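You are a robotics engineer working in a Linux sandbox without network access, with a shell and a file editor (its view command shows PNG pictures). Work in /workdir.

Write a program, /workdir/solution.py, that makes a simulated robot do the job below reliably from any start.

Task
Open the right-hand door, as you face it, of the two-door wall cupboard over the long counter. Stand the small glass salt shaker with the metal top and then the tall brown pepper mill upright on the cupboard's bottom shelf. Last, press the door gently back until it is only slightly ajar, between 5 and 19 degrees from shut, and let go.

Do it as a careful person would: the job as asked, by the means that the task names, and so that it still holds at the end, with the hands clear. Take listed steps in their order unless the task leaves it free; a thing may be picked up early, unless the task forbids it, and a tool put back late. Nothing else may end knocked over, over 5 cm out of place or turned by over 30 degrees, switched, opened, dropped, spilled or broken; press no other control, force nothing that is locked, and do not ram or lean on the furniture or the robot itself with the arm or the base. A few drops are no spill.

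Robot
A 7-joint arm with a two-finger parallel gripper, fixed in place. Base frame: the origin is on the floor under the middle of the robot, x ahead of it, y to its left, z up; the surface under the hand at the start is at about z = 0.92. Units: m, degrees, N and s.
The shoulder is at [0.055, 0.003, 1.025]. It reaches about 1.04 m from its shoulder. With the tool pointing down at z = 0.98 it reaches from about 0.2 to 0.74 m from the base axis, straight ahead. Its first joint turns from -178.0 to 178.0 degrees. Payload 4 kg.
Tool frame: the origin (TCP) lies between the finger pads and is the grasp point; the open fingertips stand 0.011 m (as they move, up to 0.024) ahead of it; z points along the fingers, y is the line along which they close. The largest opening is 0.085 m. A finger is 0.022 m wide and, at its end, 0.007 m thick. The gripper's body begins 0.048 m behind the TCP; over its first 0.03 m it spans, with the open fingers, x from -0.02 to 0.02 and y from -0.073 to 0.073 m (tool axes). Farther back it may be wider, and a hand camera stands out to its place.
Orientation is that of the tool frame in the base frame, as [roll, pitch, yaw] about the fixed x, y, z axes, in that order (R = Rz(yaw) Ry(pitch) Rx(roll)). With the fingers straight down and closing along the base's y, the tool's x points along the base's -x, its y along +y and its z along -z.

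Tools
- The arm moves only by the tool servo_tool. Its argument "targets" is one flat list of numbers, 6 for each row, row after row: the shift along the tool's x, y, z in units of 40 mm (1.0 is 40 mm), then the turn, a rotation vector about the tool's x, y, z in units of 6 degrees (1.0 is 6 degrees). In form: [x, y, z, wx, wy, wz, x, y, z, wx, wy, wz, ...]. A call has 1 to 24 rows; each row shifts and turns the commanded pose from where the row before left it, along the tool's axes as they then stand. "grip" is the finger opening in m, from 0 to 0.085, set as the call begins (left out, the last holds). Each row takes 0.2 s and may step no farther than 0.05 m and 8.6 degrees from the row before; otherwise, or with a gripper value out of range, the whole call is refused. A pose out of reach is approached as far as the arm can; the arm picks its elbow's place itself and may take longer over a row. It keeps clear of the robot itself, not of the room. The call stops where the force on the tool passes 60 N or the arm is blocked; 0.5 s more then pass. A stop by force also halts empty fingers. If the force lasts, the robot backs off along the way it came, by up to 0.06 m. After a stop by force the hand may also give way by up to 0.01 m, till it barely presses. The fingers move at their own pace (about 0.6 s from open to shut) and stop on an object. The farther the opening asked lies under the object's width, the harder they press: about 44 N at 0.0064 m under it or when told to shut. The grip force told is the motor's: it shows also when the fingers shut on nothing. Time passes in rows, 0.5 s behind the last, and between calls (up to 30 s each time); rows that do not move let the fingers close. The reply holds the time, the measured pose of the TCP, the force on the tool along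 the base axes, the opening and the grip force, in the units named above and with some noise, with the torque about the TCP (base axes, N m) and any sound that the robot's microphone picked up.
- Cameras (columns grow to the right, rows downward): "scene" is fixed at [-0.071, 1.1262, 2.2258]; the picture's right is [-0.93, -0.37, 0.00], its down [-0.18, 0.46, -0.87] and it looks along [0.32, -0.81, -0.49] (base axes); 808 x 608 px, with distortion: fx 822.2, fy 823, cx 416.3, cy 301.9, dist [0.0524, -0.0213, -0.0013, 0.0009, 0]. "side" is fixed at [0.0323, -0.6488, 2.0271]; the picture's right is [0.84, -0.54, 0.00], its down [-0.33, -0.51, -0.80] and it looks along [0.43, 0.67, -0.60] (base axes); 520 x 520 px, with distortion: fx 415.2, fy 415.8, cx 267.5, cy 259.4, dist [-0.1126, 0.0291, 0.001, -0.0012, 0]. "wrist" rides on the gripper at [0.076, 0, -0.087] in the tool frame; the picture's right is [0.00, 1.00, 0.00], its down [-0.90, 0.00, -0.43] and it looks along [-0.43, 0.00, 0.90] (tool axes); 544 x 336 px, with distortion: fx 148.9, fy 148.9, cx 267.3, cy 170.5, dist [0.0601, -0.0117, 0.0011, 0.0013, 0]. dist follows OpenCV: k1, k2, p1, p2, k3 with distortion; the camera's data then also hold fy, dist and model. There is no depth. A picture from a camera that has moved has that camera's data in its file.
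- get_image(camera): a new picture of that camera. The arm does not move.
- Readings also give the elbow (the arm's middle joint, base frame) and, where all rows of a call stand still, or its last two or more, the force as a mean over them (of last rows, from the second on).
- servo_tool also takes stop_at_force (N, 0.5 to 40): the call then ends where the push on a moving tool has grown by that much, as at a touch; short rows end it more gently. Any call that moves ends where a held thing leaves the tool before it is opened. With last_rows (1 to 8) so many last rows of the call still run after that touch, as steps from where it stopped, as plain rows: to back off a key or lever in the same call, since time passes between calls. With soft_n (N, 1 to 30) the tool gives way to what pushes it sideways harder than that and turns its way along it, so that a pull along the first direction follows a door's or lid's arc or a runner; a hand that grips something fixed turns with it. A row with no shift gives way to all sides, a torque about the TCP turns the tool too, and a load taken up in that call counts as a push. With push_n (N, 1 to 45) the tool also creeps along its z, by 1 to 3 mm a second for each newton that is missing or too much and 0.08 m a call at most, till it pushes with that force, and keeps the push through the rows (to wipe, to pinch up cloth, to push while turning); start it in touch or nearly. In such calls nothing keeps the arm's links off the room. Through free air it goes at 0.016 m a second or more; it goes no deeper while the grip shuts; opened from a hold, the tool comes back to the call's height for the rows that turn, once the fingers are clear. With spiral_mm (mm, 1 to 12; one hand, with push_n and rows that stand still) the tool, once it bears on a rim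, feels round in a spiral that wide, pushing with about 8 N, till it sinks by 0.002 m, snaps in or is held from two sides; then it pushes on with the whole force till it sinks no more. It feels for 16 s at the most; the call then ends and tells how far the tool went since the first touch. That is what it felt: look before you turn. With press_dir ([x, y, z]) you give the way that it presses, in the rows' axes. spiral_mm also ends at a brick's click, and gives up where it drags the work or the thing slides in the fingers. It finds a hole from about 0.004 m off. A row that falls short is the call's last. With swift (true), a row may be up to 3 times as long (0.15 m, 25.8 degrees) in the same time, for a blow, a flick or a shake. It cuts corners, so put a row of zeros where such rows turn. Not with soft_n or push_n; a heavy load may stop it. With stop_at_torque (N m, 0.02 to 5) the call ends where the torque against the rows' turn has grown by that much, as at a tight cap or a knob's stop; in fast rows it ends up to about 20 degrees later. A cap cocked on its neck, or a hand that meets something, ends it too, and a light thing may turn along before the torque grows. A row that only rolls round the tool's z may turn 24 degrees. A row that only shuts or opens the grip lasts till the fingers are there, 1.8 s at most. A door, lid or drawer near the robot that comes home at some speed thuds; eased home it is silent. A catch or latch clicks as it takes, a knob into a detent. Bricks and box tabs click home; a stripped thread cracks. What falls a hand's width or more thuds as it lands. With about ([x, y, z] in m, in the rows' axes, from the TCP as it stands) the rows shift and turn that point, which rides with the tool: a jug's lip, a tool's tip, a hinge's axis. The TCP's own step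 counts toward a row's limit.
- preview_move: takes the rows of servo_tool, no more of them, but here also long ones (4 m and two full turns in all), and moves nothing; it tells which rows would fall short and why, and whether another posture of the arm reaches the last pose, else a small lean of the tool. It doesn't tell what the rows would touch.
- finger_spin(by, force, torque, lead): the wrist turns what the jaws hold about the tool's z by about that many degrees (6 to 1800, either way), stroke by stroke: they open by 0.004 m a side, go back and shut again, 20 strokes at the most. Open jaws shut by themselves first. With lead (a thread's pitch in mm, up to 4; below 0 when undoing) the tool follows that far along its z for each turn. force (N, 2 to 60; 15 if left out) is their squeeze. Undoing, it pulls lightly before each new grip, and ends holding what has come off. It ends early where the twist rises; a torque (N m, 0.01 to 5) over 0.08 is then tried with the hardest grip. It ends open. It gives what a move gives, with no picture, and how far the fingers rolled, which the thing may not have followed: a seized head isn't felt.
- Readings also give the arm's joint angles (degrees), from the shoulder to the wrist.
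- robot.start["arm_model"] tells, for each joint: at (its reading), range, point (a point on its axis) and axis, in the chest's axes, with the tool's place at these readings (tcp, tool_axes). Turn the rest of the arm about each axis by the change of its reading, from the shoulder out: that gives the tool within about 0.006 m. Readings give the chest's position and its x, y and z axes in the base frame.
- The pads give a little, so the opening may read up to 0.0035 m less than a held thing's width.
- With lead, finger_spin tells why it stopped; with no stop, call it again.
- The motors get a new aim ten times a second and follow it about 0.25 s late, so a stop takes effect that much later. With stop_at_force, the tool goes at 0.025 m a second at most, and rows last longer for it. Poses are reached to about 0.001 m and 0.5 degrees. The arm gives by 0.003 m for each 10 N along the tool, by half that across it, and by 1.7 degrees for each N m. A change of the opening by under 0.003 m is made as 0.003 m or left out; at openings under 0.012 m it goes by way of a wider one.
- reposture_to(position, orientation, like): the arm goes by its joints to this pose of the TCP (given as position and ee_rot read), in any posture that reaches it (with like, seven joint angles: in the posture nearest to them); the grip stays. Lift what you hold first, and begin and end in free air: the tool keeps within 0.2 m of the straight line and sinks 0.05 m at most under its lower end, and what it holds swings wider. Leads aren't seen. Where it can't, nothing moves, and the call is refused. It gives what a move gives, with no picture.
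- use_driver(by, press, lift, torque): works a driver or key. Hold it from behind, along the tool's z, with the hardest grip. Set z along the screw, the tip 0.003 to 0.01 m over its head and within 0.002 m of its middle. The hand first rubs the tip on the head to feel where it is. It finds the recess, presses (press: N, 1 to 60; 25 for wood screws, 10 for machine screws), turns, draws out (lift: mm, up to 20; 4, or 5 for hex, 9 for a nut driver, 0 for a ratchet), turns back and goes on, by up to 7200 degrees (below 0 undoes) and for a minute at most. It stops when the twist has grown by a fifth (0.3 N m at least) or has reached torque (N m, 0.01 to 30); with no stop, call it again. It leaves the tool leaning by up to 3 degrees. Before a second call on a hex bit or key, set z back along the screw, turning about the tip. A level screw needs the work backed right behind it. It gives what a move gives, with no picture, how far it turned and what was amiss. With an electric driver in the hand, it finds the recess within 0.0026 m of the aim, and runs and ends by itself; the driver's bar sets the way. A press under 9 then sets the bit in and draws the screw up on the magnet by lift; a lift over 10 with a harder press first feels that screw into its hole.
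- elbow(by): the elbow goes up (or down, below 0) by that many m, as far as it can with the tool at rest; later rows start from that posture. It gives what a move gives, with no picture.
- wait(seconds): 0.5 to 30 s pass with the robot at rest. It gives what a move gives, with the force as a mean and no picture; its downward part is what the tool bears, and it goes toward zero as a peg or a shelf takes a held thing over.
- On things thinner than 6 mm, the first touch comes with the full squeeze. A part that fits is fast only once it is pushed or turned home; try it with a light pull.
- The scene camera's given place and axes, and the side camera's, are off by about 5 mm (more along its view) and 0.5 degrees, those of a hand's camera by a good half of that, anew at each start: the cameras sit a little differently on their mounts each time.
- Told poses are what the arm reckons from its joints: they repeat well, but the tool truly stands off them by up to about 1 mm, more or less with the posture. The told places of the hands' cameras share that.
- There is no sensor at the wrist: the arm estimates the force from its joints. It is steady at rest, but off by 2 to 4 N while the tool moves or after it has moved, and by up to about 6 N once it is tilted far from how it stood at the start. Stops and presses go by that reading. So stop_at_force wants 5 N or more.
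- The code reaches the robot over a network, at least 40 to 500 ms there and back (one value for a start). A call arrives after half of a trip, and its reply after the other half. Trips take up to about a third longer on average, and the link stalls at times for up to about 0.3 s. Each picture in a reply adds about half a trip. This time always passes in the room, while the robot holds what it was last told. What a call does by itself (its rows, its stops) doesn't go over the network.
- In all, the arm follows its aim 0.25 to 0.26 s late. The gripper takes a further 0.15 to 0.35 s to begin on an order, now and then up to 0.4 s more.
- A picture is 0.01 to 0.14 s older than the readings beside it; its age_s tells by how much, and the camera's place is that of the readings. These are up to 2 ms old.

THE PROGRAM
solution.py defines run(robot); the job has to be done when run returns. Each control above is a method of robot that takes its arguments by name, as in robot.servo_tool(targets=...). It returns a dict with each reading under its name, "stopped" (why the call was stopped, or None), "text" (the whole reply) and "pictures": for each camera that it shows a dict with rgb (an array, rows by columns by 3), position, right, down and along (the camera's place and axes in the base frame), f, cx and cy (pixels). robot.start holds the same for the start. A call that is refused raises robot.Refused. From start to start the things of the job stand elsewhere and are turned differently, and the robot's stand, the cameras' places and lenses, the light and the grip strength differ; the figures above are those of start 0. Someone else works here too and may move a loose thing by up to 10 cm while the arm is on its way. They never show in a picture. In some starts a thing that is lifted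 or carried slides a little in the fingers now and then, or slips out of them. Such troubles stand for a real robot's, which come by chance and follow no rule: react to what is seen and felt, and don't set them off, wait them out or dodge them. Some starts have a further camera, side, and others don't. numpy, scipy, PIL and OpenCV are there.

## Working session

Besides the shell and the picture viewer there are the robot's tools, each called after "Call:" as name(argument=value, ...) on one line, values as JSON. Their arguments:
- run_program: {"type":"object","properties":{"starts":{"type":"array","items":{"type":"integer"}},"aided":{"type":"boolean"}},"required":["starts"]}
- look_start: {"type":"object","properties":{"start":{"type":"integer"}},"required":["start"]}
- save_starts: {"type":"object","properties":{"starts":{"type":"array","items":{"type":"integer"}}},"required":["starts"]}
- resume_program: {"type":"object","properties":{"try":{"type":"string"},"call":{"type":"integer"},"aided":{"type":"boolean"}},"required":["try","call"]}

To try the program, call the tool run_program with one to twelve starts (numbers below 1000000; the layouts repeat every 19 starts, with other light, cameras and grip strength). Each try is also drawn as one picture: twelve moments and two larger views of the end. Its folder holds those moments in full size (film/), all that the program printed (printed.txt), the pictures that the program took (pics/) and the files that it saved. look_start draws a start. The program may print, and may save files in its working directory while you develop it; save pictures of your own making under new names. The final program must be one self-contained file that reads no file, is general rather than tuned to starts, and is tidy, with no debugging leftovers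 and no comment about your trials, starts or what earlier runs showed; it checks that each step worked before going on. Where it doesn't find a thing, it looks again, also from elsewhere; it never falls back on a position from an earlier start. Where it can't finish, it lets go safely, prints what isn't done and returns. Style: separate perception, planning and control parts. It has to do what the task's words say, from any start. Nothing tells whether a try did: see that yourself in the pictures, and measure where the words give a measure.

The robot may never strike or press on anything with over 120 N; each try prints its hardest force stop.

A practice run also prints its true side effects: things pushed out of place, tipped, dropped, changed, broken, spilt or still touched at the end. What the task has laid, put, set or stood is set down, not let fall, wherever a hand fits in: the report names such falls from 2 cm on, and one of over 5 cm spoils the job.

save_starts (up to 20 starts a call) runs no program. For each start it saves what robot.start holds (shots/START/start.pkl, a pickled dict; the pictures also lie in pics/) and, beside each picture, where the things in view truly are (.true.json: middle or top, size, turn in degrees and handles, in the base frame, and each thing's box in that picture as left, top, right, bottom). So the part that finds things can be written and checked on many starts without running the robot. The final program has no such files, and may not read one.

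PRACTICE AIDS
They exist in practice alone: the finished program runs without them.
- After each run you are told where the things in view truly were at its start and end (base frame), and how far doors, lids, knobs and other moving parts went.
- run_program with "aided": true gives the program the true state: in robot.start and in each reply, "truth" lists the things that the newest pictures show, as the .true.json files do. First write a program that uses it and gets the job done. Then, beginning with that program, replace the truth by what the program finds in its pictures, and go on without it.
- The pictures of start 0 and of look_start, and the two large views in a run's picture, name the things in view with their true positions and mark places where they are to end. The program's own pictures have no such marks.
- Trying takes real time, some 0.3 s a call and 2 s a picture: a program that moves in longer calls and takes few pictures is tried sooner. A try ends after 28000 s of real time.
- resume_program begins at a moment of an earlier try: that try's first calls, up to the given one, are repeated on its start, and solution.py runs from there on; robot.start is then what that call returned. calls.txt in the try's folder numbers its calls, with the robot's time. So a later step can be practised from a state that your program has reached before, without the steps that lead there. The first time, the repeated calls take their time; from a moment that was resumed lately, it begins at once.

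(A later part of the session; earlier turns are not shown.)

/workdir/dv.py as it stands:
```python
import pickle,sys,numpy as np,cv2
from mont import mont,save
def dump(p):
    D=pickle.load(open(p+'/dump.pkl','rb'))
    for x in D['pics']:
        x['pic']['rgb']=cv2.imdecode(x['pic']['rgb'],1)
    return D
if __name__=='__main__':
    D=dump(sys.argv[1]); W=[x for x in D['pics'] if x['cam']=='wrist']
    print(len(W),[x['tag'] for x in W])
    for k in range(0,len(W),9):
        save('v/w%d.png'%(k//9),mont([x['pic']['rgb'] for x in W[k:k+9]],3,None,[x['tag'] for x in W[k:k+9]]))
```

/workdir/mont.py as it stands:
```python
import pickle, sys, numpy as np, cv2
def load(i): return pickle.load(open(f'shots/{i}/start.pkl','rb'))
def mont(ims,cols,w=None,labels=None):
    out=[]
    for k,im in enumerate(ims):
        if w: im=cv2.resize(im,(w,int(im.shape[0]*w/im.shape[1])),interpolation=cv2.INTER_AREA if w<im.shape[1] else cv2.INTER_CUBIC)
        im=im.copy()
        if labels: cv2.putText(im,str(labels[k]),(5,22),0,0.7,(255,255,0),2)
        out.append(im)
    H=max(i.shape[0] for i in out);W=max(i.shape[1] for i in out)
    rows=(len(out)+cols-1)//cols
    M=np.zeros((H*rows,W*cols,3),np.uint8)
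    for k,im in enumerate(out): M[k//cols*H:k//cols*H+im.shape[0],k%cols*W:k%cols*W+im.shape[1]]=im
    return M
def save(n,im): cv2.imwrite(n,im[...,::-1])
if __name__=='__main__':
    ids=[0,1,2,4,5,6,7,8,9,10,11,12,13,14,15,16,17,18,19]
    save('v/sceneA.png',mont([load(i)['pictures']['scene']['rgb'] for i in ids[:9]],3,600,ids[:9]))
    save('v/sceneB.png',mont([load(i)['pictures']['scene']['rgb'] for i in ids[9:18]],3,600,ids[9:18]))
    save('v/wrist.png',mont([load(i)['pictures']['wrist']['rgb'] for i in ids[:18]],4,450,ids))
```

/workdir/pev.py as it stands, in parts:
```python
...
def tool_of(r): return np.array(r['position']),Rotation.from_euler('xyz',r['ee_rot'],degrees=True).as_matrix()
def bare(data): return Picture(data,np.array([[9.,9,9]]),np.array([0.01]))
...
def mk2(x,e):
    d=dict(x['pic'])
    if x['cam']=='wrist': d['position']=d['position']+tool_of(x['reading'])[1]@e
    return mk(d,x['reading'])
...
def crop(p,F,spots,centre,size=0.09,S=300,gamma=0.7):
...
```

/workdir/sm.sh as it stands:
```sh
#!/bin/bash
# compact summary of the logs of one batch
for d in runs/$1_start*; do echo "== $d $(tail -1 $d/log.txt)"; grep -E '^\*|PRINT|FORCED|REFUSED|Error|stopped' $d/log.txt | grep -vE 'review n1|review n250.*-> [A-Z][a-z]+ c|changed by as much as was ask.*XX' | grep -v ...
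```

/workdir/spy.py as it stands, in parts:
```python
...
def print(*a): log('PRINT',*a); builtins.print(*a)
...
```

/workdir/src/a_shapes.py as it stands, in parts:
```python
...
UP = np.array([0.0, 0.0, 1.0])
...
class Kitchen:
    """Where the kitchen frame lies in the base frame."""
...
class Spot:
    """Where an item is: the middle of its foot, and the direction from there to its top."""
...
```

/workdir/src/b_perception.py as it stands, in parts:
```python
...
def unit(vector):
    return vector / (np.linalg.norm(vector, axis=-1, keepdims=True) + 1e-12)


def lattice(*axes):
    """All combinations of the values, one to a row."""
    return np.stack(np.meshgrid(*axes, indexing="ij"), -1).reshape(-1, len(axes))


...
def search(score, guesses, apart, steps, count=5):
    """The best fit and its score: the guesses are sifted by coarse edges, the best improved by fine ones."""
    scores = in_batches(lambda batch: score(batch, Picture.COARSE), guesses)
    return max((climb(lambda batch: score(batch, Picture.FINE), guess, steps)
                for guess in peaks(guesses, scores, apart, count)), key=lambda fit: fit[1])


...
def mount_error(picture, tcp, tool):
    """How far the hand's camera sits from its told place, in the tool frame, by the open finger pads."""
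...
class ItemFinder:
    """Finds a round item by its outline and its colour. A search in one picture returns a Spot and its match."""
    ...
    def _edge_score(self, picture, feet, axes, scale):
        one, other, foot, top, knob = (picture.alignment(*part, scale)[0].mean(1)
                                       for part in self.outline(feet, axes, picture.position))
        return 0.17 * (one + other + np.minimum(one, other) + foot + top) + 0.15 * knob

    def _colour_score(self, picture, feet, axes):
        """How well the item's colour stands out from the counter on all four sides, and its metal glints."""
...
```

```bash
cd /workdir; cut -c1-200 runs/011_start62/log.txt; ./sm.sh 011 'plan |handling|stopped in row|locate.*pepp.*close0.0|PRINT Done' 125 | head -170
```

```text
* kitchen ('err', array([ 1. , -3.5,  0. ])) m0.86 2.2s
* locate sup0.69 close0.59 salt [0.255 0.117 0.964] up true ([0.252, 0.12, 0.964], 0) 0.5s
* locate sup0.81 close0.29 pepp [0.222 0.022 1.01 ] up true ([0.226, 0.015, 1.01], 0) 0.5s
* plan View c5.3 L4 E1 [-0.345 -0.501  0.306] 5.5s
  1 servo t9 travel r8  [0.2891, -0.2386, 1.1632] F [0.7, -0.8, 1.6] g 0.0851 0.0 [-123    1  -59   88  -18   90  -95]  
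  2 servo t12 travel r11  [0.198, -0.2288, 1.1569] F [0.9, 0.3, -0.9] g 0.0851 0.0 [-129    0  -63   87   -4  100  -33]  
  3 elbow t13 travel r0 {'by': -0.0} [0.1982, -0.2286, 1.1568] F [0.9, -0.3, -1.2] g 0.0851 0.2 [-129    0  -63   87   -4  100  -34]  
  4 servo t16 travel r13  [0.2636, 0.0214, 1.2473] F [0.1, 0.0, 1.5] g 0.0851 0.1 [-84 -66 -12 103 -31  91  11]  
* review n1 4.1 -> None 0.0s
* review n250 4.1 -> View c6.2 L1 E0 [-0.497 -0.539  0.31 ] 0.0s
  5 servo t21 travel r19  [0.3891, 0.5237, 1.4404] F [-0.1, -1.1, 2.5] g 0.0851 0.1 [-98 -82  -2  31 -51  84 -47]  
  6 pic wrist find_cupboard
* refined ('err', array([14.2, -8.6, -0.3])) m0.35 0.3s
PRINT Trouble: the arm finds no clear way.
PRINT Trouble: the arm finds no clear way.
PRINT Trouble: the arm finds no clear way.
PRINT Trouble: the arm finds no clear way.
PRINT Stopped, as the arm finds no clear way. Not done: open the door; stand the salt shaker on the shelf; stand the pepper mill on the shelf; press the door back till it is ajar.
real 49 s
== runs/011_start54 real 421 s
* kitchen ([ -5.6, -10. ,  -0.1])) m0.83
* locate sup0.91 close0.68 salt [ 0.239 -0.066  0.964] up true ([0.239, -0.065, 0.964], 0)
* locate sup0.96 close0.15 pepp [ 0.174 -0.138  1.01 ] up true ([0.187, -0.137, 1.01], 0)
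* refined ([0.1, 1.7, 0. ])) m0.36
* refined ([0.4, 1.3, 0. ])) m0.31
* door 99.5 m0.81 n3 true 99.8
* locate sup0.53 close0.00 salt [ 0.226 -0.069  0.964] up true ([0.239, -0.065, 0.964], 0)
* locate sup0.93 close0.00 pepp [ 0.174 -0.137  1.01 ] up true ([0.187, -0.137, 1.01], 0)
* locate sup0.57 close0.65 salt [ 0.239 -0.065  0.964] up true ([0.239, -0.065, 0.964], 0)
* locate sup1.35 close0.76 pepp [ 0.189 -0.135  1.01 ] up true ([0.187, -0.137, 1.01], 0)
* standing m0.59 salt [ 0.242 -0.06   0.964] up true ([0.239, -0.065, 0.964], 0)
* held drop 0.0752 m0.19 was 0.0520 true ((0.0517), 0)
* locate sup0.50 close0.48 salt [0.349 0.271 0.964] up true ([0.35, 0.27, 0.964], 0)
* locate sup0.77 close0.37 pepp [ 0.189 -0.139  1.01 ] up true ([0.187, -0.137, 1.01], 0)
* locate sup0.47 close0.47 salt [0.349 0.271 0.964] up true ([0.35, 0.27, 0.964], 0)
* locate sup0.62 close0.43 pepp [ 0.189 -0.138  1.01 ] up true ([0.187, -0.137, 1.01], 0)
* standing m0.75 salt [0.351 0.269 0.964] up true ([0.35, 0.27, 0.964], 0)
* held drop 0.0523 m0.22 was 0.0520 true ((0.0523), 0)
* standing m0.27 salt [0.657 0.272 1.522] up true ([0.665, 0.272, 1.522], 0)
* locate sup1.04 close0.00 pepp [ 0.174 -0.138  1.01 ] up true ([0.187, -0.137, 1.01], 0)
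* locate sup1.41 close0.77 pepp [ 0.191 -0.133  1.01 ] up true ([0.187, -0.137, 1.01], 0)
* standing m0.81 pepp [ 0.193 -0.131  1.01 ] up true ([0.187, -0.137, 1.01], 0)
* held drop 0.0835 m0.24 was 0.0850 true ((0.0848), 0)
* standing m0.48 pepp [0.662 0.132 1.568] up true ([0.66, 0.13, 1.568], 0)
* door 11.2 m0.31 n1 true 11.7
== runs/011_start55 real 257 s
* kitchen ([ 3.5, -2.5,  0. ])) m0.83
* locate sup0.61 close0.14 salt [ 0.29  -0.251  0.964] up true ([0.298, -0.245, 0.964], 0)
* locate sup0.74 close0.05 pepp [ 0.306 -0.49   1.01 ] up true ([0.3, -0.489, 1.01], 0)
* refined ([-0. ,  2.2, -0.3])) m0.39
* refined ([ 4.3,  0.8, -0.1])) m0.33
* door 91.7 m0.95 n3 true 92.2
* locate sup0.55 close0.00 salt [ 0.293 -0.247  0.964] up true ([0.298, -0.245, 0.964], 0)
* locate sup0.84 close0.00 pepp [ 0.295 -0.495  1.01 ] up true ([0.3, -0.489, 1.01], 0)
* locate sup0.88 close0.61 salt [ 0.3   -0.244  0.964] up true ([0.298, -0.245, 0.964], 0)
* locate sup1.14 close0.55 pepp [ 0.303 -0.491  1.01 ] up true ([0.3, -0.489, 1.01], 0)
* standing m0.74 salt [ 0.3   -0.244  0.964] up true ([0.298, -0.245, 0.964], 0)
* held drop 0.0538 m0.22 was 0.0520 true ((0.0533), 0)
* standing m0.28 salt [0.722 0.022 1.522] up true ([0.719, 0.02, 1.522], 0)
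* locate sup0.85 close0.00 pepp [ 0.294 -0.495  1.01 ] up true ([0.3, -0.489, 1.01], 0)
* locate sup1.26 close0.70 pepp [ 0.304 -0.49   1.01 ] up true ([0.3, -0.489, 1.01], 0)
* standing m0.75 pepp [ 0.305 -0.491  1.01 ] up true ([0.3, -0.489, 1.01], 0)
* held drop 0.0842 m0.24 was 0.0850 true ((0.0848), 0)
* standing m0.47 pepp [ 0.729 -0.17   1.568] up true ([0.724, -0.17, 1.568], 0)
* door 10.2 m0.28 n1 true 11.1
== runs/011_start56 real 249 s
* kitchen ([ 3. , -0.9,  0.1])) m0.80
* locate sup0.71 close0.74 salt [ 0.547 -0.01   0.964] up true ([0.549, -0.011, 0.964], 0)
* locate sup1.25 close0.55 pepp [0.502 0.074 1.01 ] up true ([0.506, 0.075, 1.01], 0)
* refined ([2.3, 1.6, 0.1])) m0.34
* refined ([4.8, 3.3, 0.2])) m0.32
* door 88.6 m0.75 n3 true 88.9
* locate sup0.32 close0.00 salt [0.556 0.006 0.964] up true ([0.549, -0.011, 0.964], 0)
* locate sup0.97 close0.00 pepp [0.513 0.089 1.01 ] up true ([0.506, 0.075, 1.01], 0)
* locate sup0.28 close0.53 salt [ 0.543 -0.019  0.964] up true ([0.549, -0.011, 0.964], 0)
* locate sup1.46 close0.82 pepp [0.505 0.076 1.01 ] up true ([0.506, 0.075, 1.01], 0)
* standing m0.71 salt [ 0.549 -0.01   0.964] up true ([0.549, -0.011, 0.964], 0)
* held drop 0.0528 m0.21 was 0.0520 true ((0.0526), 1)
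* standing m0.30 salt [0.614 0.495 1.522] up true ([0.616, 0.496, 1.522], 0)
* locate sup0.97 close0.00 pepp [0.513 0.089 1.01 ] up true ([0.506, 0.075, 1.01], 0)
* locate sup1.34 close0.79 pepp [0.504 0.075 1.01 ] up true ([0.506, 0.075, 1.01], 0)
* standing m0.84 pepp [0.508 0.078 1.01 ] up true ([0.506, 0.075, 1.01], 0)
* held drop 0.0891 m0.23 was 0.0850 true ((0.0895), 0)
* standing m0.43 pepp [0.71  0.432 1.568] up true ([0.71, 0.43, 1.568], 0)
* door 10.5 m0.29 n1 true 10.7
== runs/011_start57 real 264 s
* kitchen ([ 2. , -6.5,  0. ])) m1.11
* locate sup0.87 close0.67 salt [ 0.495 -0.119  0.964] up true ([0.493, -0.118, 0.964], 0)
* locate sup1.25 close0.84 pepp [ 0.324 -0.162  1.01 ] up true ([0.324, -0.163, 1.01], 0)
* refined ([ 1.2, -0.8, -0.1])) m0.37
* refined ([4.2, 1.6, 0.1])) m0.32
* door 92.5 m0.66 n3 true 91.9
* locate sup0.39 close0.00 salt [ 0.489 -0.117  0.964] up true ([0.493, -0.118, 0.964], 0)
* locate sup0.98 close0.00 pepp [ 0.32  -0.169  1.01 ] up true ([0.324, -0.163, 1.01], 0)
* locate sup0.59 close0.48 salt [ 0.49  -0.119  0.964] up true ([0.493, -0.118, 0.964], 0)
* locate sup0.98 close0.12 pepp [ 0.32  -0.169  1.01 ] up true ([0.324, -0.163, 1.01], 0)
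* standing m0.52 salt [ 0.492 -0.12   0.964] up true ([0.493, -0.118, 0.964], 0)
* held drop 0.0523 m0.18 was 0.0520 true ((0.0529), 1)
* standing m0.29 salt [0.807 0.023 1.522] up true ([0.806, 0.023, 1.522], 0)
* locate sup0.97 close0.00 pepp [ 0.32 -0.17  1.01] up true ([0.324, -0.163, 1.01], 0)
* locate sup1.45 close0.76 pepp [ 0.325 -0.162  1.01 ] up true ([0.324, -0.163, 1.01], 0)
* standing m0.79 pepp [ 0.332 -0.156  1.01 ] up true ([0.324, -0.163, 1.01], 0)
* held drop 0.0832 m0.20 was 0.0850 true ((0.0848), 0)
* standing m0.46 pepp [ 0.816 -0.084  1.568] up true ([0.812, -0.084, 1.568], 0)
* door 8.5 m0.30 n1 true 10.6
== runs/011_start58 real 242 s
* kitchen ([-12.1,   4.2,  -0.4])) m0.90
* locate sup1.19 close0.64 salt [0.372 0.072 0.964] up true ([0.372, 0.076, 0.964], 0)
* locate sup1.05 close0.46 pepp [ 0.516 -0.067  1.01 ] up true ([0.518, -0.065, 1.01], 0)
* refined ([ 1.2,  5.3, -0.4])) m0.36
* refined ([ 1.9,  1.5, -0.1])) m0.28
* door 100.3 m0.75 n3 true 100.0
* locate sup0.85 close0.01 salt [0.365 0.086 0.964] up true ([0.372, 0.076, 0.964], 0)
* locate sup0.84 close0.02 pepp [ 0.514 -0.058  1.01 ] up true ([0.518, -0.065, 1.01], 0)
* locate sup1.06 close0.51 salt [0.367 0.075 0.964] up true ([0.372, 0.076, 0.964], 0)
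* locate sup0.85 close0.06 pepp [ 0.513 -0.058  1.01 ] up true ([0.518, -0.065, 1.01], 0)
* standing m0.60 salt [0.372 0.071 0.964] up true ([0.372, 0.076, 0.964], 0)
* held drop 0.0479 m0.17 was 0.0520 true ((0.0531), 0)
* standing m0.24 salt [0.79  0.217 1.522] up true ([0.787, 0.214, 1.522], 0)
* locate sup0.87 close0.00 pepp [ 0.524 -0.071  1.01 ] up true ([0.518, -0.065, 1.01], 0)
* locate sup1.16 close0.63 pepp [ 0.52  -0.061  1.01 ] up true ([0.518, -0.065, 1.01], 0)
* standing m0.78 pepp [ 0.521 -0.062  1.01 ] up true ([0.518, -0.065, 1.01], 0)
* held drop 0.0853 m0.23 was 0.0850 true ((0.0851), 0)
* standing m0.45 pepp [0.813 0.039 1.568] up true ([0.808, 0.037, 1.568], 0)
* door 9.2 m0.34 n1 true 11.2
== runs/011_start59 real 274 s
* kitchen ([-4.6, -1.9,  0.6])) m0.81
* locate sup0.96 close0.55 salt [0.451 0.103 0.964] up true ([0.45, 0.102, 0.964], 0)
* locate sup0.98 close0.54 pepp [ 0.468 -0.148  1.01 ] up true ([0.469, -0.156, 1.01], 0)
* refined ([ 1.8, -4.6,  0.6])) m0.36
* refined ([ 0.6, -0.2,  0.2])) m0.31
* door 96.6 m0.71 n3 true 96.8
* locate sup0.70 close0.32 salt [0.452 0.103 0.964] up true ([0.45, 0.102, 0.964], 0)
* locate sup0.87 close0.00 pepp [ 0.454 -0.152  1.01 ] up true ([0.469, -0.156, 1.01], 0)
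* locate sup0.88 close0.54 salt [0.448 0.099 0.964] up true ([0.45, 0.102, 0.964], 0)
* locate sup0.56 close0.14 pepp [ 0.451 -0.142  1.01 ] up true ([0.469, -0.156, 1.01], 0)
* standing m0.69 salt [0.446 0.094 0.964] up true ([0.45, 0.102, 0.964], 0)
* held drop 0.0476 m0.16 was 0.0520 true ((0.0519), 0)
* standing m0.28 salt [0.788 0.225 1.522] up true ([0.79, 0.225, 1.522], 0)
* locate sup0.89 close0.00 pepp [ 0.454 -0.153  1.01 ] up true ([0.469, -0.156, 1.01], 0)
* locate sup1.24 close0.66 pepp [ 0.466 -0.157  1.01 ] up true ([0.469, -0.156, 1.01], 0)
* standing m0.77 pepp [ 0.48  -0.147  1.01 ] up true ([0.469, -0.156, 1.01], 0)
* held drop 0.1568 m0.07 was 0.0850 true ((0.1483), 3)
* review n250 2.3 -> None
* standing m0.42 pepp [0.77  0.038 1.568] up true ([0.77, 0.038, 1.568], 0)
* door 8.5 m0.32 n1 true 11.7
== runs/011_start61 real 273 s
* kitchen ([-3.9,  1. ,  0.1])) m0.84
* locate sup0.86 close0.74 salt [0.373 0.288 0.964] up true ([0.372, 0.289, 0.964], 0)
* locate sup0.96 close0.04 pepp [ 0.271 -0.048  1.01 ] up true ([0.271, -0.044, 1.01], 0)
* refined ([ 0.9,  3.9, -0.2])) m0.38
* refined ([ 0.7,  2.3, -0.1])) m0.32
* door 100.0 m0.93 n3 true 99.8
* locate sup0.57 close0.46 salt [0.372 0.297 0.964] up true ([0.372, 0.289, 0.964], 0)
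* locate sup0.49 close0.00 pepp [ 0.271 -0.048  1.01 ] up true ([0.271, -0.044, 1.01], 0)
* locate sup0.68 close0.60 salt [0.37  0.291 0.964] up true ([0.372, 0.289, 0.964], 0)
* locate sup0.49 close0.00 pepp [ 0.271 -0.048  1.01 ] up true ([0.271, -0.044, 1.01], 0)
* standing m0.70 salt [0.373 0.29  0.964] up true ([0.372, 0.289, 0.964], 0)
* held drop 0.0511 m0.21 was 0.0520 true ((0.0516), 1)
* standing m0.30 salt [0.739 0.174 1.522] up true ([0.737, 0.173, 1.522], 0)
* locate sup0.98 close0.00 pepp [ 0.271 -0.048  1.01 ] up true ([0.271, -0.044, 1.01], 0)
* locate sup1.38 close0.85 pepp [ 0.273 -0.041  1.01 ] up true ([0.271, -0.044, 1.01], 0)
* standing m0.82 pepp [ 0.274 -0.041  1.01 ] up true ([0.271, -0.044, 1.01], 0)
* held drop 0.0828 m0.25 was 0.0850 true ((0.0838), 1)
* standing m0.46 pepp [0.772 0.005 1.568] up true ([0.766, 0.002, 1.568], 0)
* door 10.5 m0.34 n1 true 11.5
== runs/011_start62 real 49 s
* kitchen ([ 1. , -3.5,  0. ])) m0.86
* locate sup0.69 close0.59 salt [0.255 0.117 0.964] up true ([0.252, 0.12, 0.964], 0)
* locate sup0.81 close0.29 pepp [0.222 0.022 1.01 ] up true ([0.226, 0.015, 1.01], 0)
* refined ([14.2, -8.6, -0.3])) m0.35
PRINT Trouble: the arm finds no clear way.
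PRINT Trouble: the arm finds no clear way.
PRINT Trouble: the arm finds no clear way.
PRINT Trouble: the arm finds no clear way.
PRINT Stopped, as the arm finds no clear way. Not done: open the door; stand the salt shaker on the shelf; stand the pepper m
```

```bash
cd /workdir && grep -v ' pic ' runs/011_start59/log.txt | tail -32 | head -20 | cut -c1-200; cat > q1.py <<'E'
exec(open('pev.py').read())
import glob
for d in sorted(glob.glob('runs/01[01]*')):
    D=dump(d); W=[x for x in D['pics'] if x['cam']=='wrist' and x['reading']['finger_gap']>.084][:6]
    print(d[-7:],*['%s %.2f'%((e*1000).round(1),m) for e,m in (mount_error(bare(x['pic']),*tool_of(x['reading'])) for x in W)])
D=dump('runs/011_start62'); x=D['pics'][-1]; save('v/a.png',cv2.resize(x['pic']['rgb'],None,fx=2,fy=2))
E
python q1.py
```

```text
* standing m0.77 pepp [ 0.48  -0.147  1.01 ] up true ([0.469, -0.156, 1.01], 0) 0.0s
  57 servo t140 grip_item r11 {'stop_at_force': 10} [0.4804, -0.1466, 1.0059] F [0.5, 0.6, -0.6] g 0.0853 0.0 [ 73 -81 109 120 -36  36 133]  
  58 servo t143 grip_item r4 {'grip': 0.0} [0.4806, -0.1465, 1.0059] F [1.2, 1.0, 0.1] g 0.05 18.3 [ 73 -81 109 120 -36  36 133]  
  59 servo t146 grip_item r14  [0.4792, -0.1471, 1.2162] F [0.9, 1.4, -4.9] g 0.0491 13.4 [ 67 -57  90 113 -48  46 111]  
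  60 servo t149 travel r11  [0.4482, 0.0257, 1.2997] F [2.5, -0.4, -3.0] g 0.0491 13.7 [ 29 -34  36 124 -63  27  86]  
  61 servo t154 travel r20  [0.6495, 0.0434, 1.5803] F [1.1, 1.6, -2.9] g 0.0491 12.7 [  2  -1   1  70 -22  19  21]  
* held drop 0.1568 m0.07 was 0.0850 true (np.float64(0.1483), 3) 0.0s
* review n1 2.3 -> None 0.0s
* review n250 2.3 -> None 0.0s
* plan Place c4.2 L1 E0 [0.068 0.136 0.058 0.046] 0.6s
  63 servo t157 travel r5  [0.6432, 0.029, 1.6534] F [0.9, 1.4, -3.3] g 0.0491 13.5 [ 2  2  1 53 -4 30  4]  
  64 servo t164 put r21 {'stop_at_force': 10} [0.7806, 0.0374, 1.6459] F [1.9, 2.2, -3.2] g 0.0491 13.6 [ 3 25  2 23 -4 36  2]  
  65 wait t165 put r0 {'seconds': 0.5} [0.7805, 0.0374, 1.6458] F [1.9, 2.3, -3.0] g 0.0491 13.8 [ 3 25  2 23 -4 36  2]  
  66 servo t170 put r24 {'stop_at_force': 6} [0.7798, 0.0372, 1.6288] F [0.1, 3.1, -0.2] g 0.0491 13.7 [ 3 22  2 32 -4 30  2] stopped in row 22: the force on the tool changed by as much as was ask 
  67 servo t172 set_gap r4 {'grip': 0.07} [0.7807, 0.0372, 1.6288] F [0.3, 2.7, 0.1] g 0.0704 0.0 [ 3 22  2 32 -4 30  2]  
  68 servo t176 put r20  [0.6428, 0.0297, 1.6522] F [0.4, 1.3, -0.6] g 0.0704 0.0 [ 2  2  1 54 -4 28  3]  
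* standing m0.42 pepp [0.77  0.038 1.568] up true ([0.77, 0.038, 1.568], 0) 0.0s
  70 servo t179 set_gap r4 {'grip': 0.0} [0.6426, 0.0297, 1.6529] F [1.6, 1.5, -1.0] g 0.0 17.5 [ 2  2  1 54 -4 29  3]  
* plan Press c2.3 L3 E1 [ 0.254 -0.337  0.033 -0.407] 3.3s
  71 servo t186 travel r15  [0.3262, 0.0148, 1.3697] F [1.6, 2.2, -0.6] g 0.0 17.8 [  7 -42  11 100 -13  58  20]  
start52 [ 1.9 -2.4 -1.5] 0.36 [ 2.  -0.4 -2.8] 0.40 [ 2.1 -0.1 -1.5] 0.43 [ 2.3 -0.9 -3.4] 0.35 [ 2.  -0.6 -0.2] 0.39 [ 1.5 -0.6  0.5] 0.32
start53 [3.  4.  0.2] 0.45 [3.6 1.9 0.9] 0.37 [3.5 2.5 1.2] 0.42 [3.  2.5 0.1] 0.32 [3.3 3.8 0. ] 0.39 [3.1 3.5 0.1] 0.43
start54 [-1.4 -0.5 -2.1] 0.33 [-0.8  0.6 -1.2] 0.39 [-0.6  0.5 -1. ] 0.42 [-1.1 -0.2 -3. ] 0.34 [-0.2  0.6 -0.1] 0.37 [-1.   0.8  0.8] 0.38
start55 [ 1.6  2.4 -0.1] 0.46 [1.4 0.6 0.1] 0.42 [1.4 0.  0.1] 0.42 [ 0.5  0.6 -0.2] 0.30 [ 1.1  1.  -1.5] 0.36 [ 1.1  1.4 -1.4] 0.40
start56 [-5.4  2.4  5.2] 0.41 [-3.4  3.6  6.6] 0.40 [-3.1  3.4  6.5] 0.42 [-3.8  3.4  4.8] 0.33 [-3.6  3.8  4.8] 0.35 [-4.   3.6  4.9] 0.39
start57 [ 0.4  4.4 -4.1] 0.40 [ 1.   2.9 -3.8] 0.41 [ 1.   2.8 -3. ] 0.43 [-0.2  3.3 -4.2] 0.33 [ 1.4  3.6 -3.9] 0.39 [ 0.9  3.4 -4.4] 0.42
start58 [-0.9  0.4 -0.9] 0.28 [-0.6 -0.5 -1.2] 0.43 [-1.1 -0.8 -2.3] 0.44 [-0.6 -0.4 -0.4] 0.32 [-1.  -0.8 -2.9] 0.38 [-1.  -0.8 -3. ] 0.39
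start59 [ 3.5 -1.6 -2. ] 0.41 [ 3.9  0.4 -1.1] 0.37 [ 4.1  0.4 -2. ] 0.41 [ 3.5 -0.2 -2.4] 0.39 [ 2.9 -0.9 -2.5] 0.37 [ 3.5 -1.  -2.9] 0.40
start61 [ 4.1 -0.2 -0.6] 0.45 [ 2.8 -0.4 -2.1] 0.37 [ 3.4 -0.4 -2.1] 0.44 [ 3.1 -1.6 -0.9] 0.35 [ 2.8 -1.2 -1. ] 0.40 [ 2.6 -2.5 -1.5] 0.40
start62 [ 1.9  0.2 -0.6] 0.31 [ 2.4 -1.5 -1.2] 0.38
```

View /workdir/v/a.png

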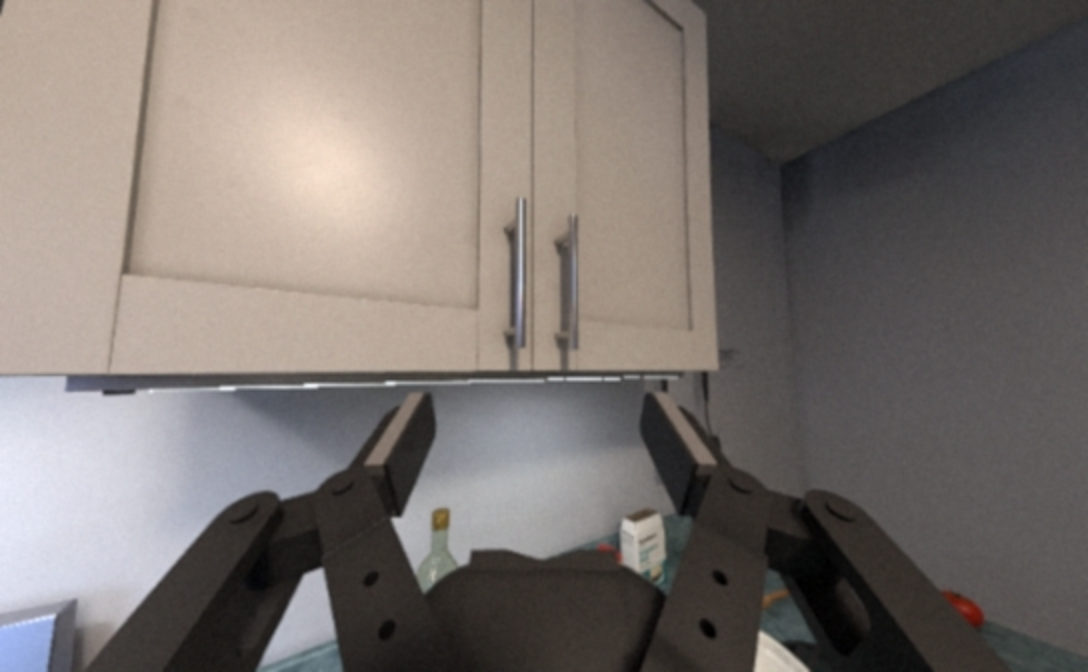

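```bash
cd /workdir && cat >> pev.py <<'E'
def calib2(D): return np.median([mount_error(bare(x['pic']),*tool_of(x['reading']))[0] for x in [x for x in D['pics'] if x['cam']=='wrist' and x['reading']['finger_gap']>.084][:5]],0)
def pairs(pattern):
    "HIGH and NEAR wrist pictures of each pick"
    for d in sorted(glob.glob(pattern)):
        D=dump(d); e=calib2(D); W=[x for x in D['pics'] if x['cam']=='wrist']
        for a,b in zip(W,W[1:]):
            if b['tag'].endswith('grip_item'):
                tcp=np.array(b['reading']['position']); it=min((SALT,PEPPER),key=lambda i:np.linalg.norm((tcp+.06*tool_of(b['reading'])[1][:,2])-b['truth'][i.name]['centre']))
                yield d,it,mk2(a,e),mk2(b,e),Kitchen(*b['kitchen']),b['truth'][it.name],b
E
cat > q2.py <<'E'
exec(open('pev.py').read())
import pickle
ims=[]
for d,it,A,B,K,t,x in pairs('runs/01[01]*'):
    if t['tilt']>20: continue
    F=ItemFinder(it); c=np.array(t['centre']); v=unit((c-B.position)*[1,1,0]); s=np.cross(UP,v); out=[]
    def sc(P):
        def score(g,scale):
            feet=np.c_[g,np.full(len(g),.92)]; ax=np.tile(UP,(len(g),1)); return sum(F._edge_score(p,feet,ax,scale)+.4*F._colour_score(p,feet,ax) for p in P)/len(P)
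        return search(score,lattice(c[0]+np.arange(-5,6)*.006+.002,c[1]+np.arange(-5,6)*.006+.001),.02,(.003,.003),4)
    for P in ([A],[B],[A,B]):
        g,m=sc(P); e=np.r_[g-c[:2],0]; out.append('%5.1f %5.1f m%.2f'%(e@v*1000,e@s*1000,m))
    print(d[-2:],it.name[:4],' | '.join(out))
    if it is PEPPER: ims.append(crop(B,F,[Spot(c*[1,1,0]+[0,0,.92])],c,.11,420))
save('v/a.png',mont(ims[:8],4))
E
python q2.py
```

```text
52 salt  -3.4   0.6 m0.50 |   1.1   0.7 m0.70 |   0.3   1.0 m0.60
52 pepp   4.2   1.2 m0.78 |   9.3   0.3 m0.78 |   4.5   0.5 m0.75
53 salt  -0.6   4.1 m0.54 |  -0.9   1.0 m0.70 |  -1.6   1.3 m0.61
53 pepp  -0.3   1.0 m0.84 |   0.9   0.4 m0.80 |   0.4   0.5 m0.81
54 salt  -1.8  -0.0 m0.65 |  -7.0   1.6 m0.59 |  -5.0   1.4 m0.60
54 salt  -1.0   0.7 m0.47 |   1.5  -0.3 m0.75 |   1.5  -0.3 m0.60
54 pepp   5.0   0.4 m0.77 |   3.5  -0.3 m0.79 |   4.2   0.1 m0.77
55 salt   2.1  -0.2 m0.61 |   1.9   0.3 m0.74 |   2.2   0.1 m0.67
55 pepp   4.1   0.3 m0.70 |   4.8   0.6 m0.75 |   4.4   0.5 m0.73
56 salt  -9.5   3.5 m0.53 |   0.3  -0.0 m0.71 |   0.2   0.3 m0.59
56 pepp  -1.0   1.4 m0.79 |   2.5   0.0 m0.84 |   0.9   0.4 m0.78
57 salt  -2.2   1.7 m0.48 |  -2.2   0.1 m0.52 |  -2.4   0.4 m0.50
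57 pepp   1.3  -0.4 m0.76 |  10.9  -0.5 m0.79 |   2.1  -0.6 m0.75
58 salt  -1.5   5.3 m0.51 |  -5.0  -0.7 m0.60 |  -3.1  -0.3 m0.49
58 pepp   3.8   2.1 m0.63 |   4.2   0.3 m0.78 |   3.9   0.5 m0.69
59 salt  -3.5   1.2 m0.54 |  -8.4   0.3 m0.69 |  -5.6   0.3 m0.60
59 pepp  -3.0   0.8 m0.66 |   5.3   0.4 m0.79 |   0.5   0.4 m0.69
61 salt   2.0   1.4 m0.60 |   0.8  -1.0 m0.70 |  -0.2  -0.5 m0.65
61 pepp   3.3   0.1 m0.85 |   4.4  -1.0 m0.82 |   3.9  -0.9 m0.82
```

View /workdir/v/a.png

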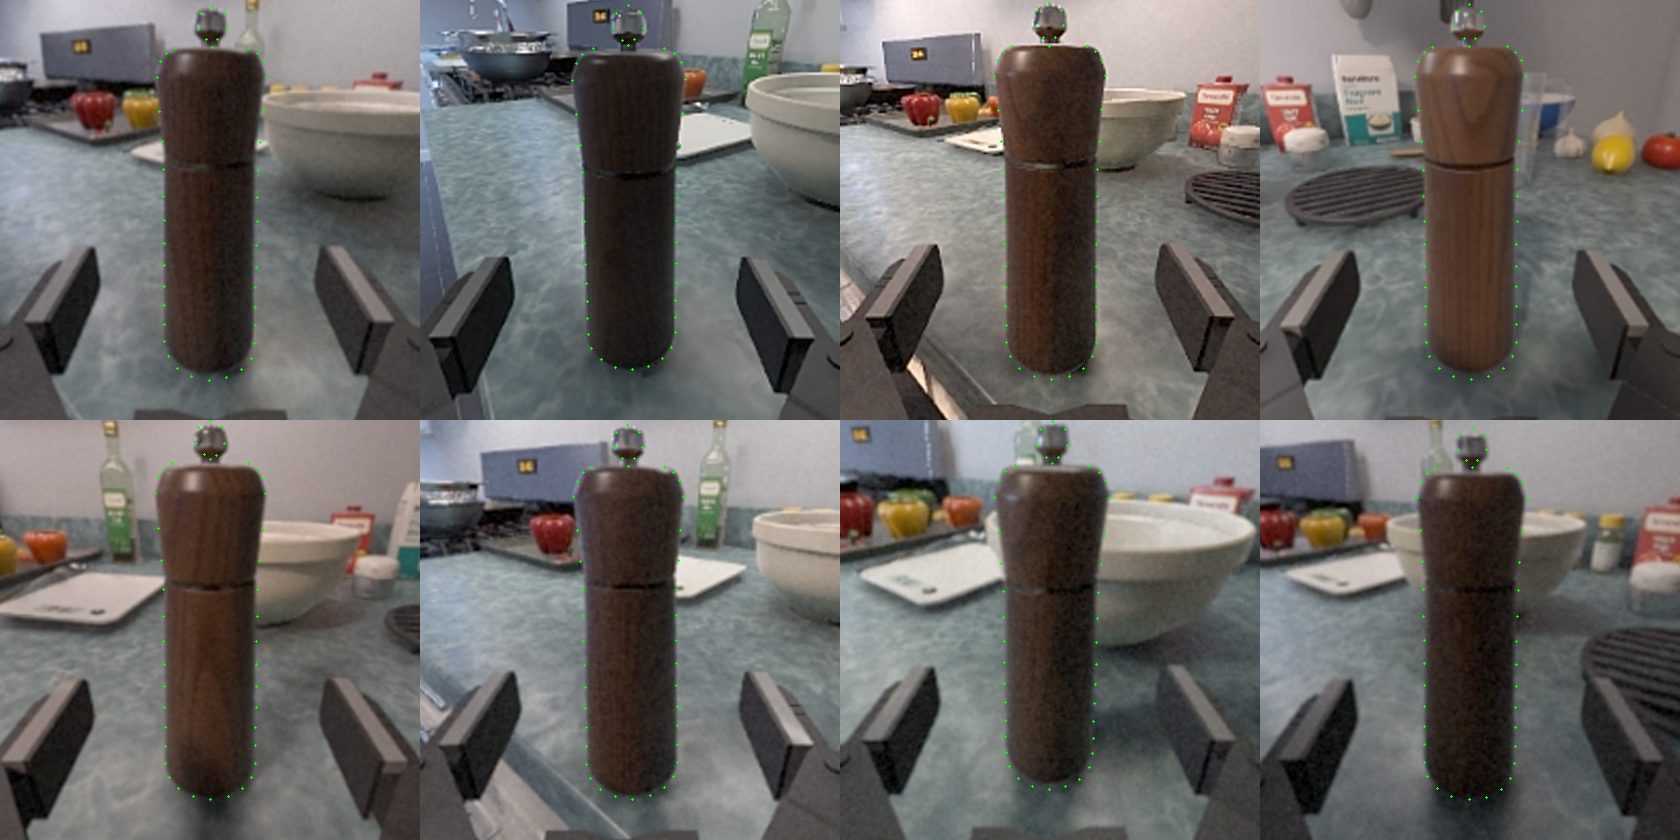

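```bash
cd /workdir && wc -l src/* && cat src/a_shapes.py
```

```text
  255 src/a_shapes.py
  398 src/b_perception.py
  601 src/c_planning.py
  114 src/d_control.py
  339 src/e_job.py
 1707 total
"""Put the salt shaker and the pepper mill away in the wall cupboard and leave its door ajar.

The file has five parts: the shapes of things, perception, planning, control and the job itself.
Lengths are in metres and angles in radians. A pose is [x, y, z, yaw, dip] in the base frame: the
hand with its camera on top and its fingers closing level, heading along yaw and pointing dip below
the horizontal. The kitchen frame has its origin on the floor under the right door's hinge, x into
the cupboard and y along the shut doors; where it lies is found from the pictures.
"""
from dataclasses import dataclass, field, replace

import cv2
import numpy as np
from scipy.spatial.transform import Rotation

DEG = np.pi / 180
UP = np.array([0.0, 0.0, 1.0])


class Trouble(Exception):
    """A step could not be done."""


class Slipped(Trouble):
    """The held item has left the fingers."""


# ======================================================================================
# Shapes
# ======================================================================================

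COUNTER_Z = 0.92
COUNTER_FRONT = -0.438
COUNTER_ENDS = (-0.65, 0.87)
CLUTTER_FRONT = -0.14           # behind this line the counter holds the cooking things
SHELF_Z = 1.478
DOOR_WIDTH, DOOR_THICKNESS = 0.397, 0.018
DOOR_BOTTOM, DOOR_TOP = 1.46, 2.178
CUPBOARD_WIDTH = 0.797
HANDLE_XY = (-0.038, 0.362)     # axis of the upright bar, on the shut door
HANDLE_ENDS = (1.49, 1.65)
HANDLE_RADIUS = 0.006

FULL_GAP = 0.085


@dataclass(frozen=True)
class Item:
    """A round thing to put away."""
    name: str
    height: float
    radius: float
    grip_height: float
    grip_width: float
    dips: tuple                 # dips of the hand that suit it, the best first
    hover: float                # height over the shelf at which it is carried in
    lane: tuple                 # the stretch of the shelf, along y, on which it may stand


SALT = Item("salt shaker", 0.088, 0.021, 0.052, 0.040, (14 * DEG, 8 * DEG, 3 * DEG, 22 * DEG), 0.026, (0.215, 0.32))
PEPPER = Item("pepper mill", 0.180, 0.028, 0.085, 0.050, (2 * DEG, -3 * DEG, 8 * DEG), 0.018, (0.09, 0.32))


def turned(points, angle):
    """Points turned about the z axis."""
    x, y, z = np.moveaxis(np.asarray(points, float), -1, 0)
    c, s = np.cos(angle), np.sin(angle)
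    return np.stack(np.broadcast_arrays(c * x - s * y, s * x + c * y, z), -1)


def nearest_turn(angle, near):
    """The angle, give or take whole turns, that lies nearest to another."""
    return near + (angle - near + np.pi) % (2 * np.pi) - np.pi


def vectors(*parts):
    """Numbers and arrays joined along a new last axis."""
    return np.stack(np.broadcast_arrays(*parts), -1).astype(float)


@dataclass(frozen=True)
class Kitchen:
    """Where the kitchen frame lies in the base frame."""
    x: float
    y: float
    yaw: float

    def to_base(self, points):
        return turned(points, self.yaw) + [self.x, self.y, 0.0]

    def from_base(self, points):
        return turned(np.asarray(points, float) - [self.x, self.y, 0.0], -self.yaw)

    def pose(self, points, yaw, dip):
        """The hand pose at a kitchen point, with a heading in the kitchen frame."""
        return vectors(*np.moveaxis(self.to_base(points), -1, 0), yaw + self.yaw, dip)


def pose_axes(poses):
    """The tool's x, y and z axes as the columns of a matrix."""
    yaw, dip = poses[..., 3], poses[..., 4]
    ahead = vectors(np.cos(yaw) * np.cos(dip), np.sin(yaw) * np.cos(dip), -np.sin(dip))
    across = vectors(np.sin(yaw), -np.cos(yaw), 0.0)
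    return np.stack([np.cross(across, ahead), across, ahead], -1)


def shifted(poses, back=0.0, up=0.0):
    """Poses drawn back level along their heading, and raised."""
    yaw = poses[..., 3]
    return poses + vectors(-back * np.cos(yaw), -back * np.sin(yaw), up, 0.0, 0.0)


def drawn_back(poses, distance):
    """Poses drawn back along the fingers."""
    return shifted(poses, distance * np.cos(poses[..., 4]), distance * np.sin(poses[..., 4]))


@dataclass(frozen=True)
class Hand:
    """The fingers' opening and what they hold."""
    gap: float = FULL_GAP
    item: Item = None
    dip: float = 0.0            # dip at which the item stands upright
    drop: float = 0.0           # how far its foot lies below the TCP


@dataclass(frozen=True)
class Spot:
    """Where an item is: the middle of its foot, and the direction from there to its top."""
    foot: np.ndarray
    axis: np.ndarray = field(default_factory=lambda: UP)

    @property
    def upright(self):
        return self.axis[2] > 0.9

    def point(self, height):
        return self.foot + height * self.axis

    def near(self, other, distance):
        return np.linalg.norm(self.foot - other.foot) < distance and self.axis @ other.axis > 0.9


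@dataclass(frozen=True)
class Room:
    """What is known of the surroundings."""
    kitchen: Kitchen
    door: float = 0.0
    spots: dict = field(default_factory=dict)   # Item -> Spot, in the base frame
    clutter: float = CLUTTER_FRONT

    def with_item(self, item, spot):
        return replace(self, spots={**self.spots, item: spot})

    def without(self, item):
        return replace(self, spots={other: spot for other, spot in self.spots.items() if other != item})


class Arm:
    """Kinematics of the arm, for many postures at once."""

    def __init__(self, start):
        model = start["arm_model"]
        chest, origin = np.array(start["chest axes"]), np.array(start["chest position"])
        self.rest = np.radians(model["at"])
        self.limits = np.radians(model["range"])
        self.points = np.array(model["point"]) @ chest + origin
        self.axes = np.array(model["axis"]) @ chest
        self.axes /= np.linalg.norm(self.axes, axis=1, keepdims=True)
        self.tcp = np.array(model["tcp"]) @ chest + origin
        self.tool = Rotation.from_matrix((np.array(model["tool_axes"]) @ chest).T).as_matrix()
        self.skew = np.cross(np.eye(3), self.axes[:, None])

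    def forward(self, q):
        """The TCP, the tool's axes, and a point on and the direction of each joint's axis."""
        turn = np.broadcast_to(np.eye(3), q.shape[:-1] + (3, 3))
        shift = np.zeros(q.shape[:-1] + (3,))
        points, axes = [], []
        for j, skew in enumerate(self.skew):
            points.append(turn @ self.points[j] + shift)
            axes.append(turn @ self.axes[j])
            angle = (q[..., j] - self.rest[j])[..., None, None]
            turn = turn @ (np.eye(3) + np.sin(angle) * skew + (1 - np.cos(angle)) * (skew @ skew))
            shift = points[j] - turn @ self.points[j]
        return turn @ self.tcp + shift, turn @ self.tool, np.stack(points, -2), np.stack(axes, -2)

    @staticmethod
    def _rates(links):
        """How fast each joint shifts and turns the tool."""
        tcp, _, points, axes = links
        return np.concatenate([np.cross(axes, tcp[:, None] - points), axes], -1)

    def solve(self, q, poses, steps):
        """Reach the poses with the least joint motion, as the servo does.

        Returns the postures, their links, the error left, and how far they are from singular ones.
        """
        wanted = pose_axes(poses)
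        for step in range(steps + 1):
            links = self.forward(q)
            rest = wanted @ links[1].swapaxes(1, 2)
            twist = (rest - rest.swapaxes(1, 2))[:, (2, 0, 1), (1, 2, 0)]
            twist /= np.sqrt(np.maximum(1.0 + np.trace(rest, axis1=1, axis2=2), 1e-6))[:, None]
            error, rates = np.hstack([poses[:, :3] - links[0], twist]), self._rates(links)
            gram = rates.swapaxes(1, 2) @ rates + 1e-5 * np.eye(6)
            if step < steps:
                change = (rates @ np.linalg.solve(gram, error[..., None]))[..., 0]
                change /= np.maximum(1.0, np.abs(change).max(1, keepdims=True) / 0.6)
                q = np.clip(q + change, *self.limits.T)
        return q, links, np.linalg.norm(error, axis=1), np.sqrt(np.linalg.eigvalsh(gram)[:, 0])

    def swivel(self, q):
        """The elbow's height, the joint motion that raises it with the tool at rest, and how fast."""
        links = self.forward(q)
        points, axes = links[2:]
        direction = np.linalg.qr(self._rates(links), mode="complete")[0][..., 6]
        rate = (np.cross(axes[:, :3], points[:, 3:4] - points[:, :3])[..., 2] * direction[:, :3]).sum(1)
        return points[:, 3, 2], direction * np.sign(rate)[:, None], np.abs(rate)

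    def slack(self, q):
        """The smallest distance of a joint from the end of its range."""
        return np.minimum(q - self.limits[:, 0], self.limits[:, 1] - q).min(-1)


class Body:
    """The arm, the hand and its load as a set of balls."""

    ARM_RADII = (0.058, 0.056, 0.058, 0.06, 0.06, 0.058, 0.052, 0.05, 0.05, 0.048, 0.048)
    FINGERS = slice(11, 17)

    def __init__(self, hand):
        half = hand.gap / 2
        advance = np.sqrt(0.0575 ** 2 - (half - 0.0055) ** 2) - 0.044
        finger = [(half + 0.002, advance + 0.002, 0.011), (half + 0.004, advance - 0.018, 0.012),
                  (half + 0.017, advance - 0.040, 0.015), (0.04 + 0.4 * half, -0.058, 0.016),
                  (0.056, -0.08, 0.016)]
        balls = [(0.0, side * y, z, r) for y, z, r in finger for side in (1, -1)]
        balls += [(0.0, 0.0, -0.08, 0.035), (0.0, 0.0, -0.12, 0.039), (0.0, 0.0, -0.165, 0.039),
                  (0.0, 0.0, -0.21, 0.04), (0.0, 0.0, -0.255, 0.05), (-0.035, 0.0, -0.1, 0.023),
                  (0.076, 0.0, -0.095, 0.026), (0.055, 0.025, -0.148, 0.027), (0.055, -0.025, -0.148, 0.027)]
        if hand.item:
            up, r = np.array([np.cos(hand.dip), 0.0, -np.sin(hand.dip)]), hand.item.radius
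            balls += [(*(h - hand.drop) * up, r) for h in np.linspace(r, hand.item.height - r, 5)]
        self.on_tool = np.array(balls)[:, :3]
        self.radii = np.r_[self.ARM_RADII, np.array(balls)[:, 3]]

    def centres(self, links):
        tcp, tool, points, axes = links
        shoulder, elbow, wrist = points[:, 1:2], points[:, 3:4], points[:, 5:6]
        both = np.array([[1.0], [-1.0]])
        return np.concatenate([
            shoulder + np.array([[0.3], [0.55], [0.8]]) * (elbow - shoulder),
            elbow + 0.025 * both * axes[:, 3:4],
            elbow + np.array([[0.22], [0.42], [0.62], [0.8]]) * (wrist - elbow),
            wrist + 0.022 * both * axes[:, 5:6],
            tcp[:, None] + self.on_tool @ tool.swapaxes(1, 2)], 1)
```

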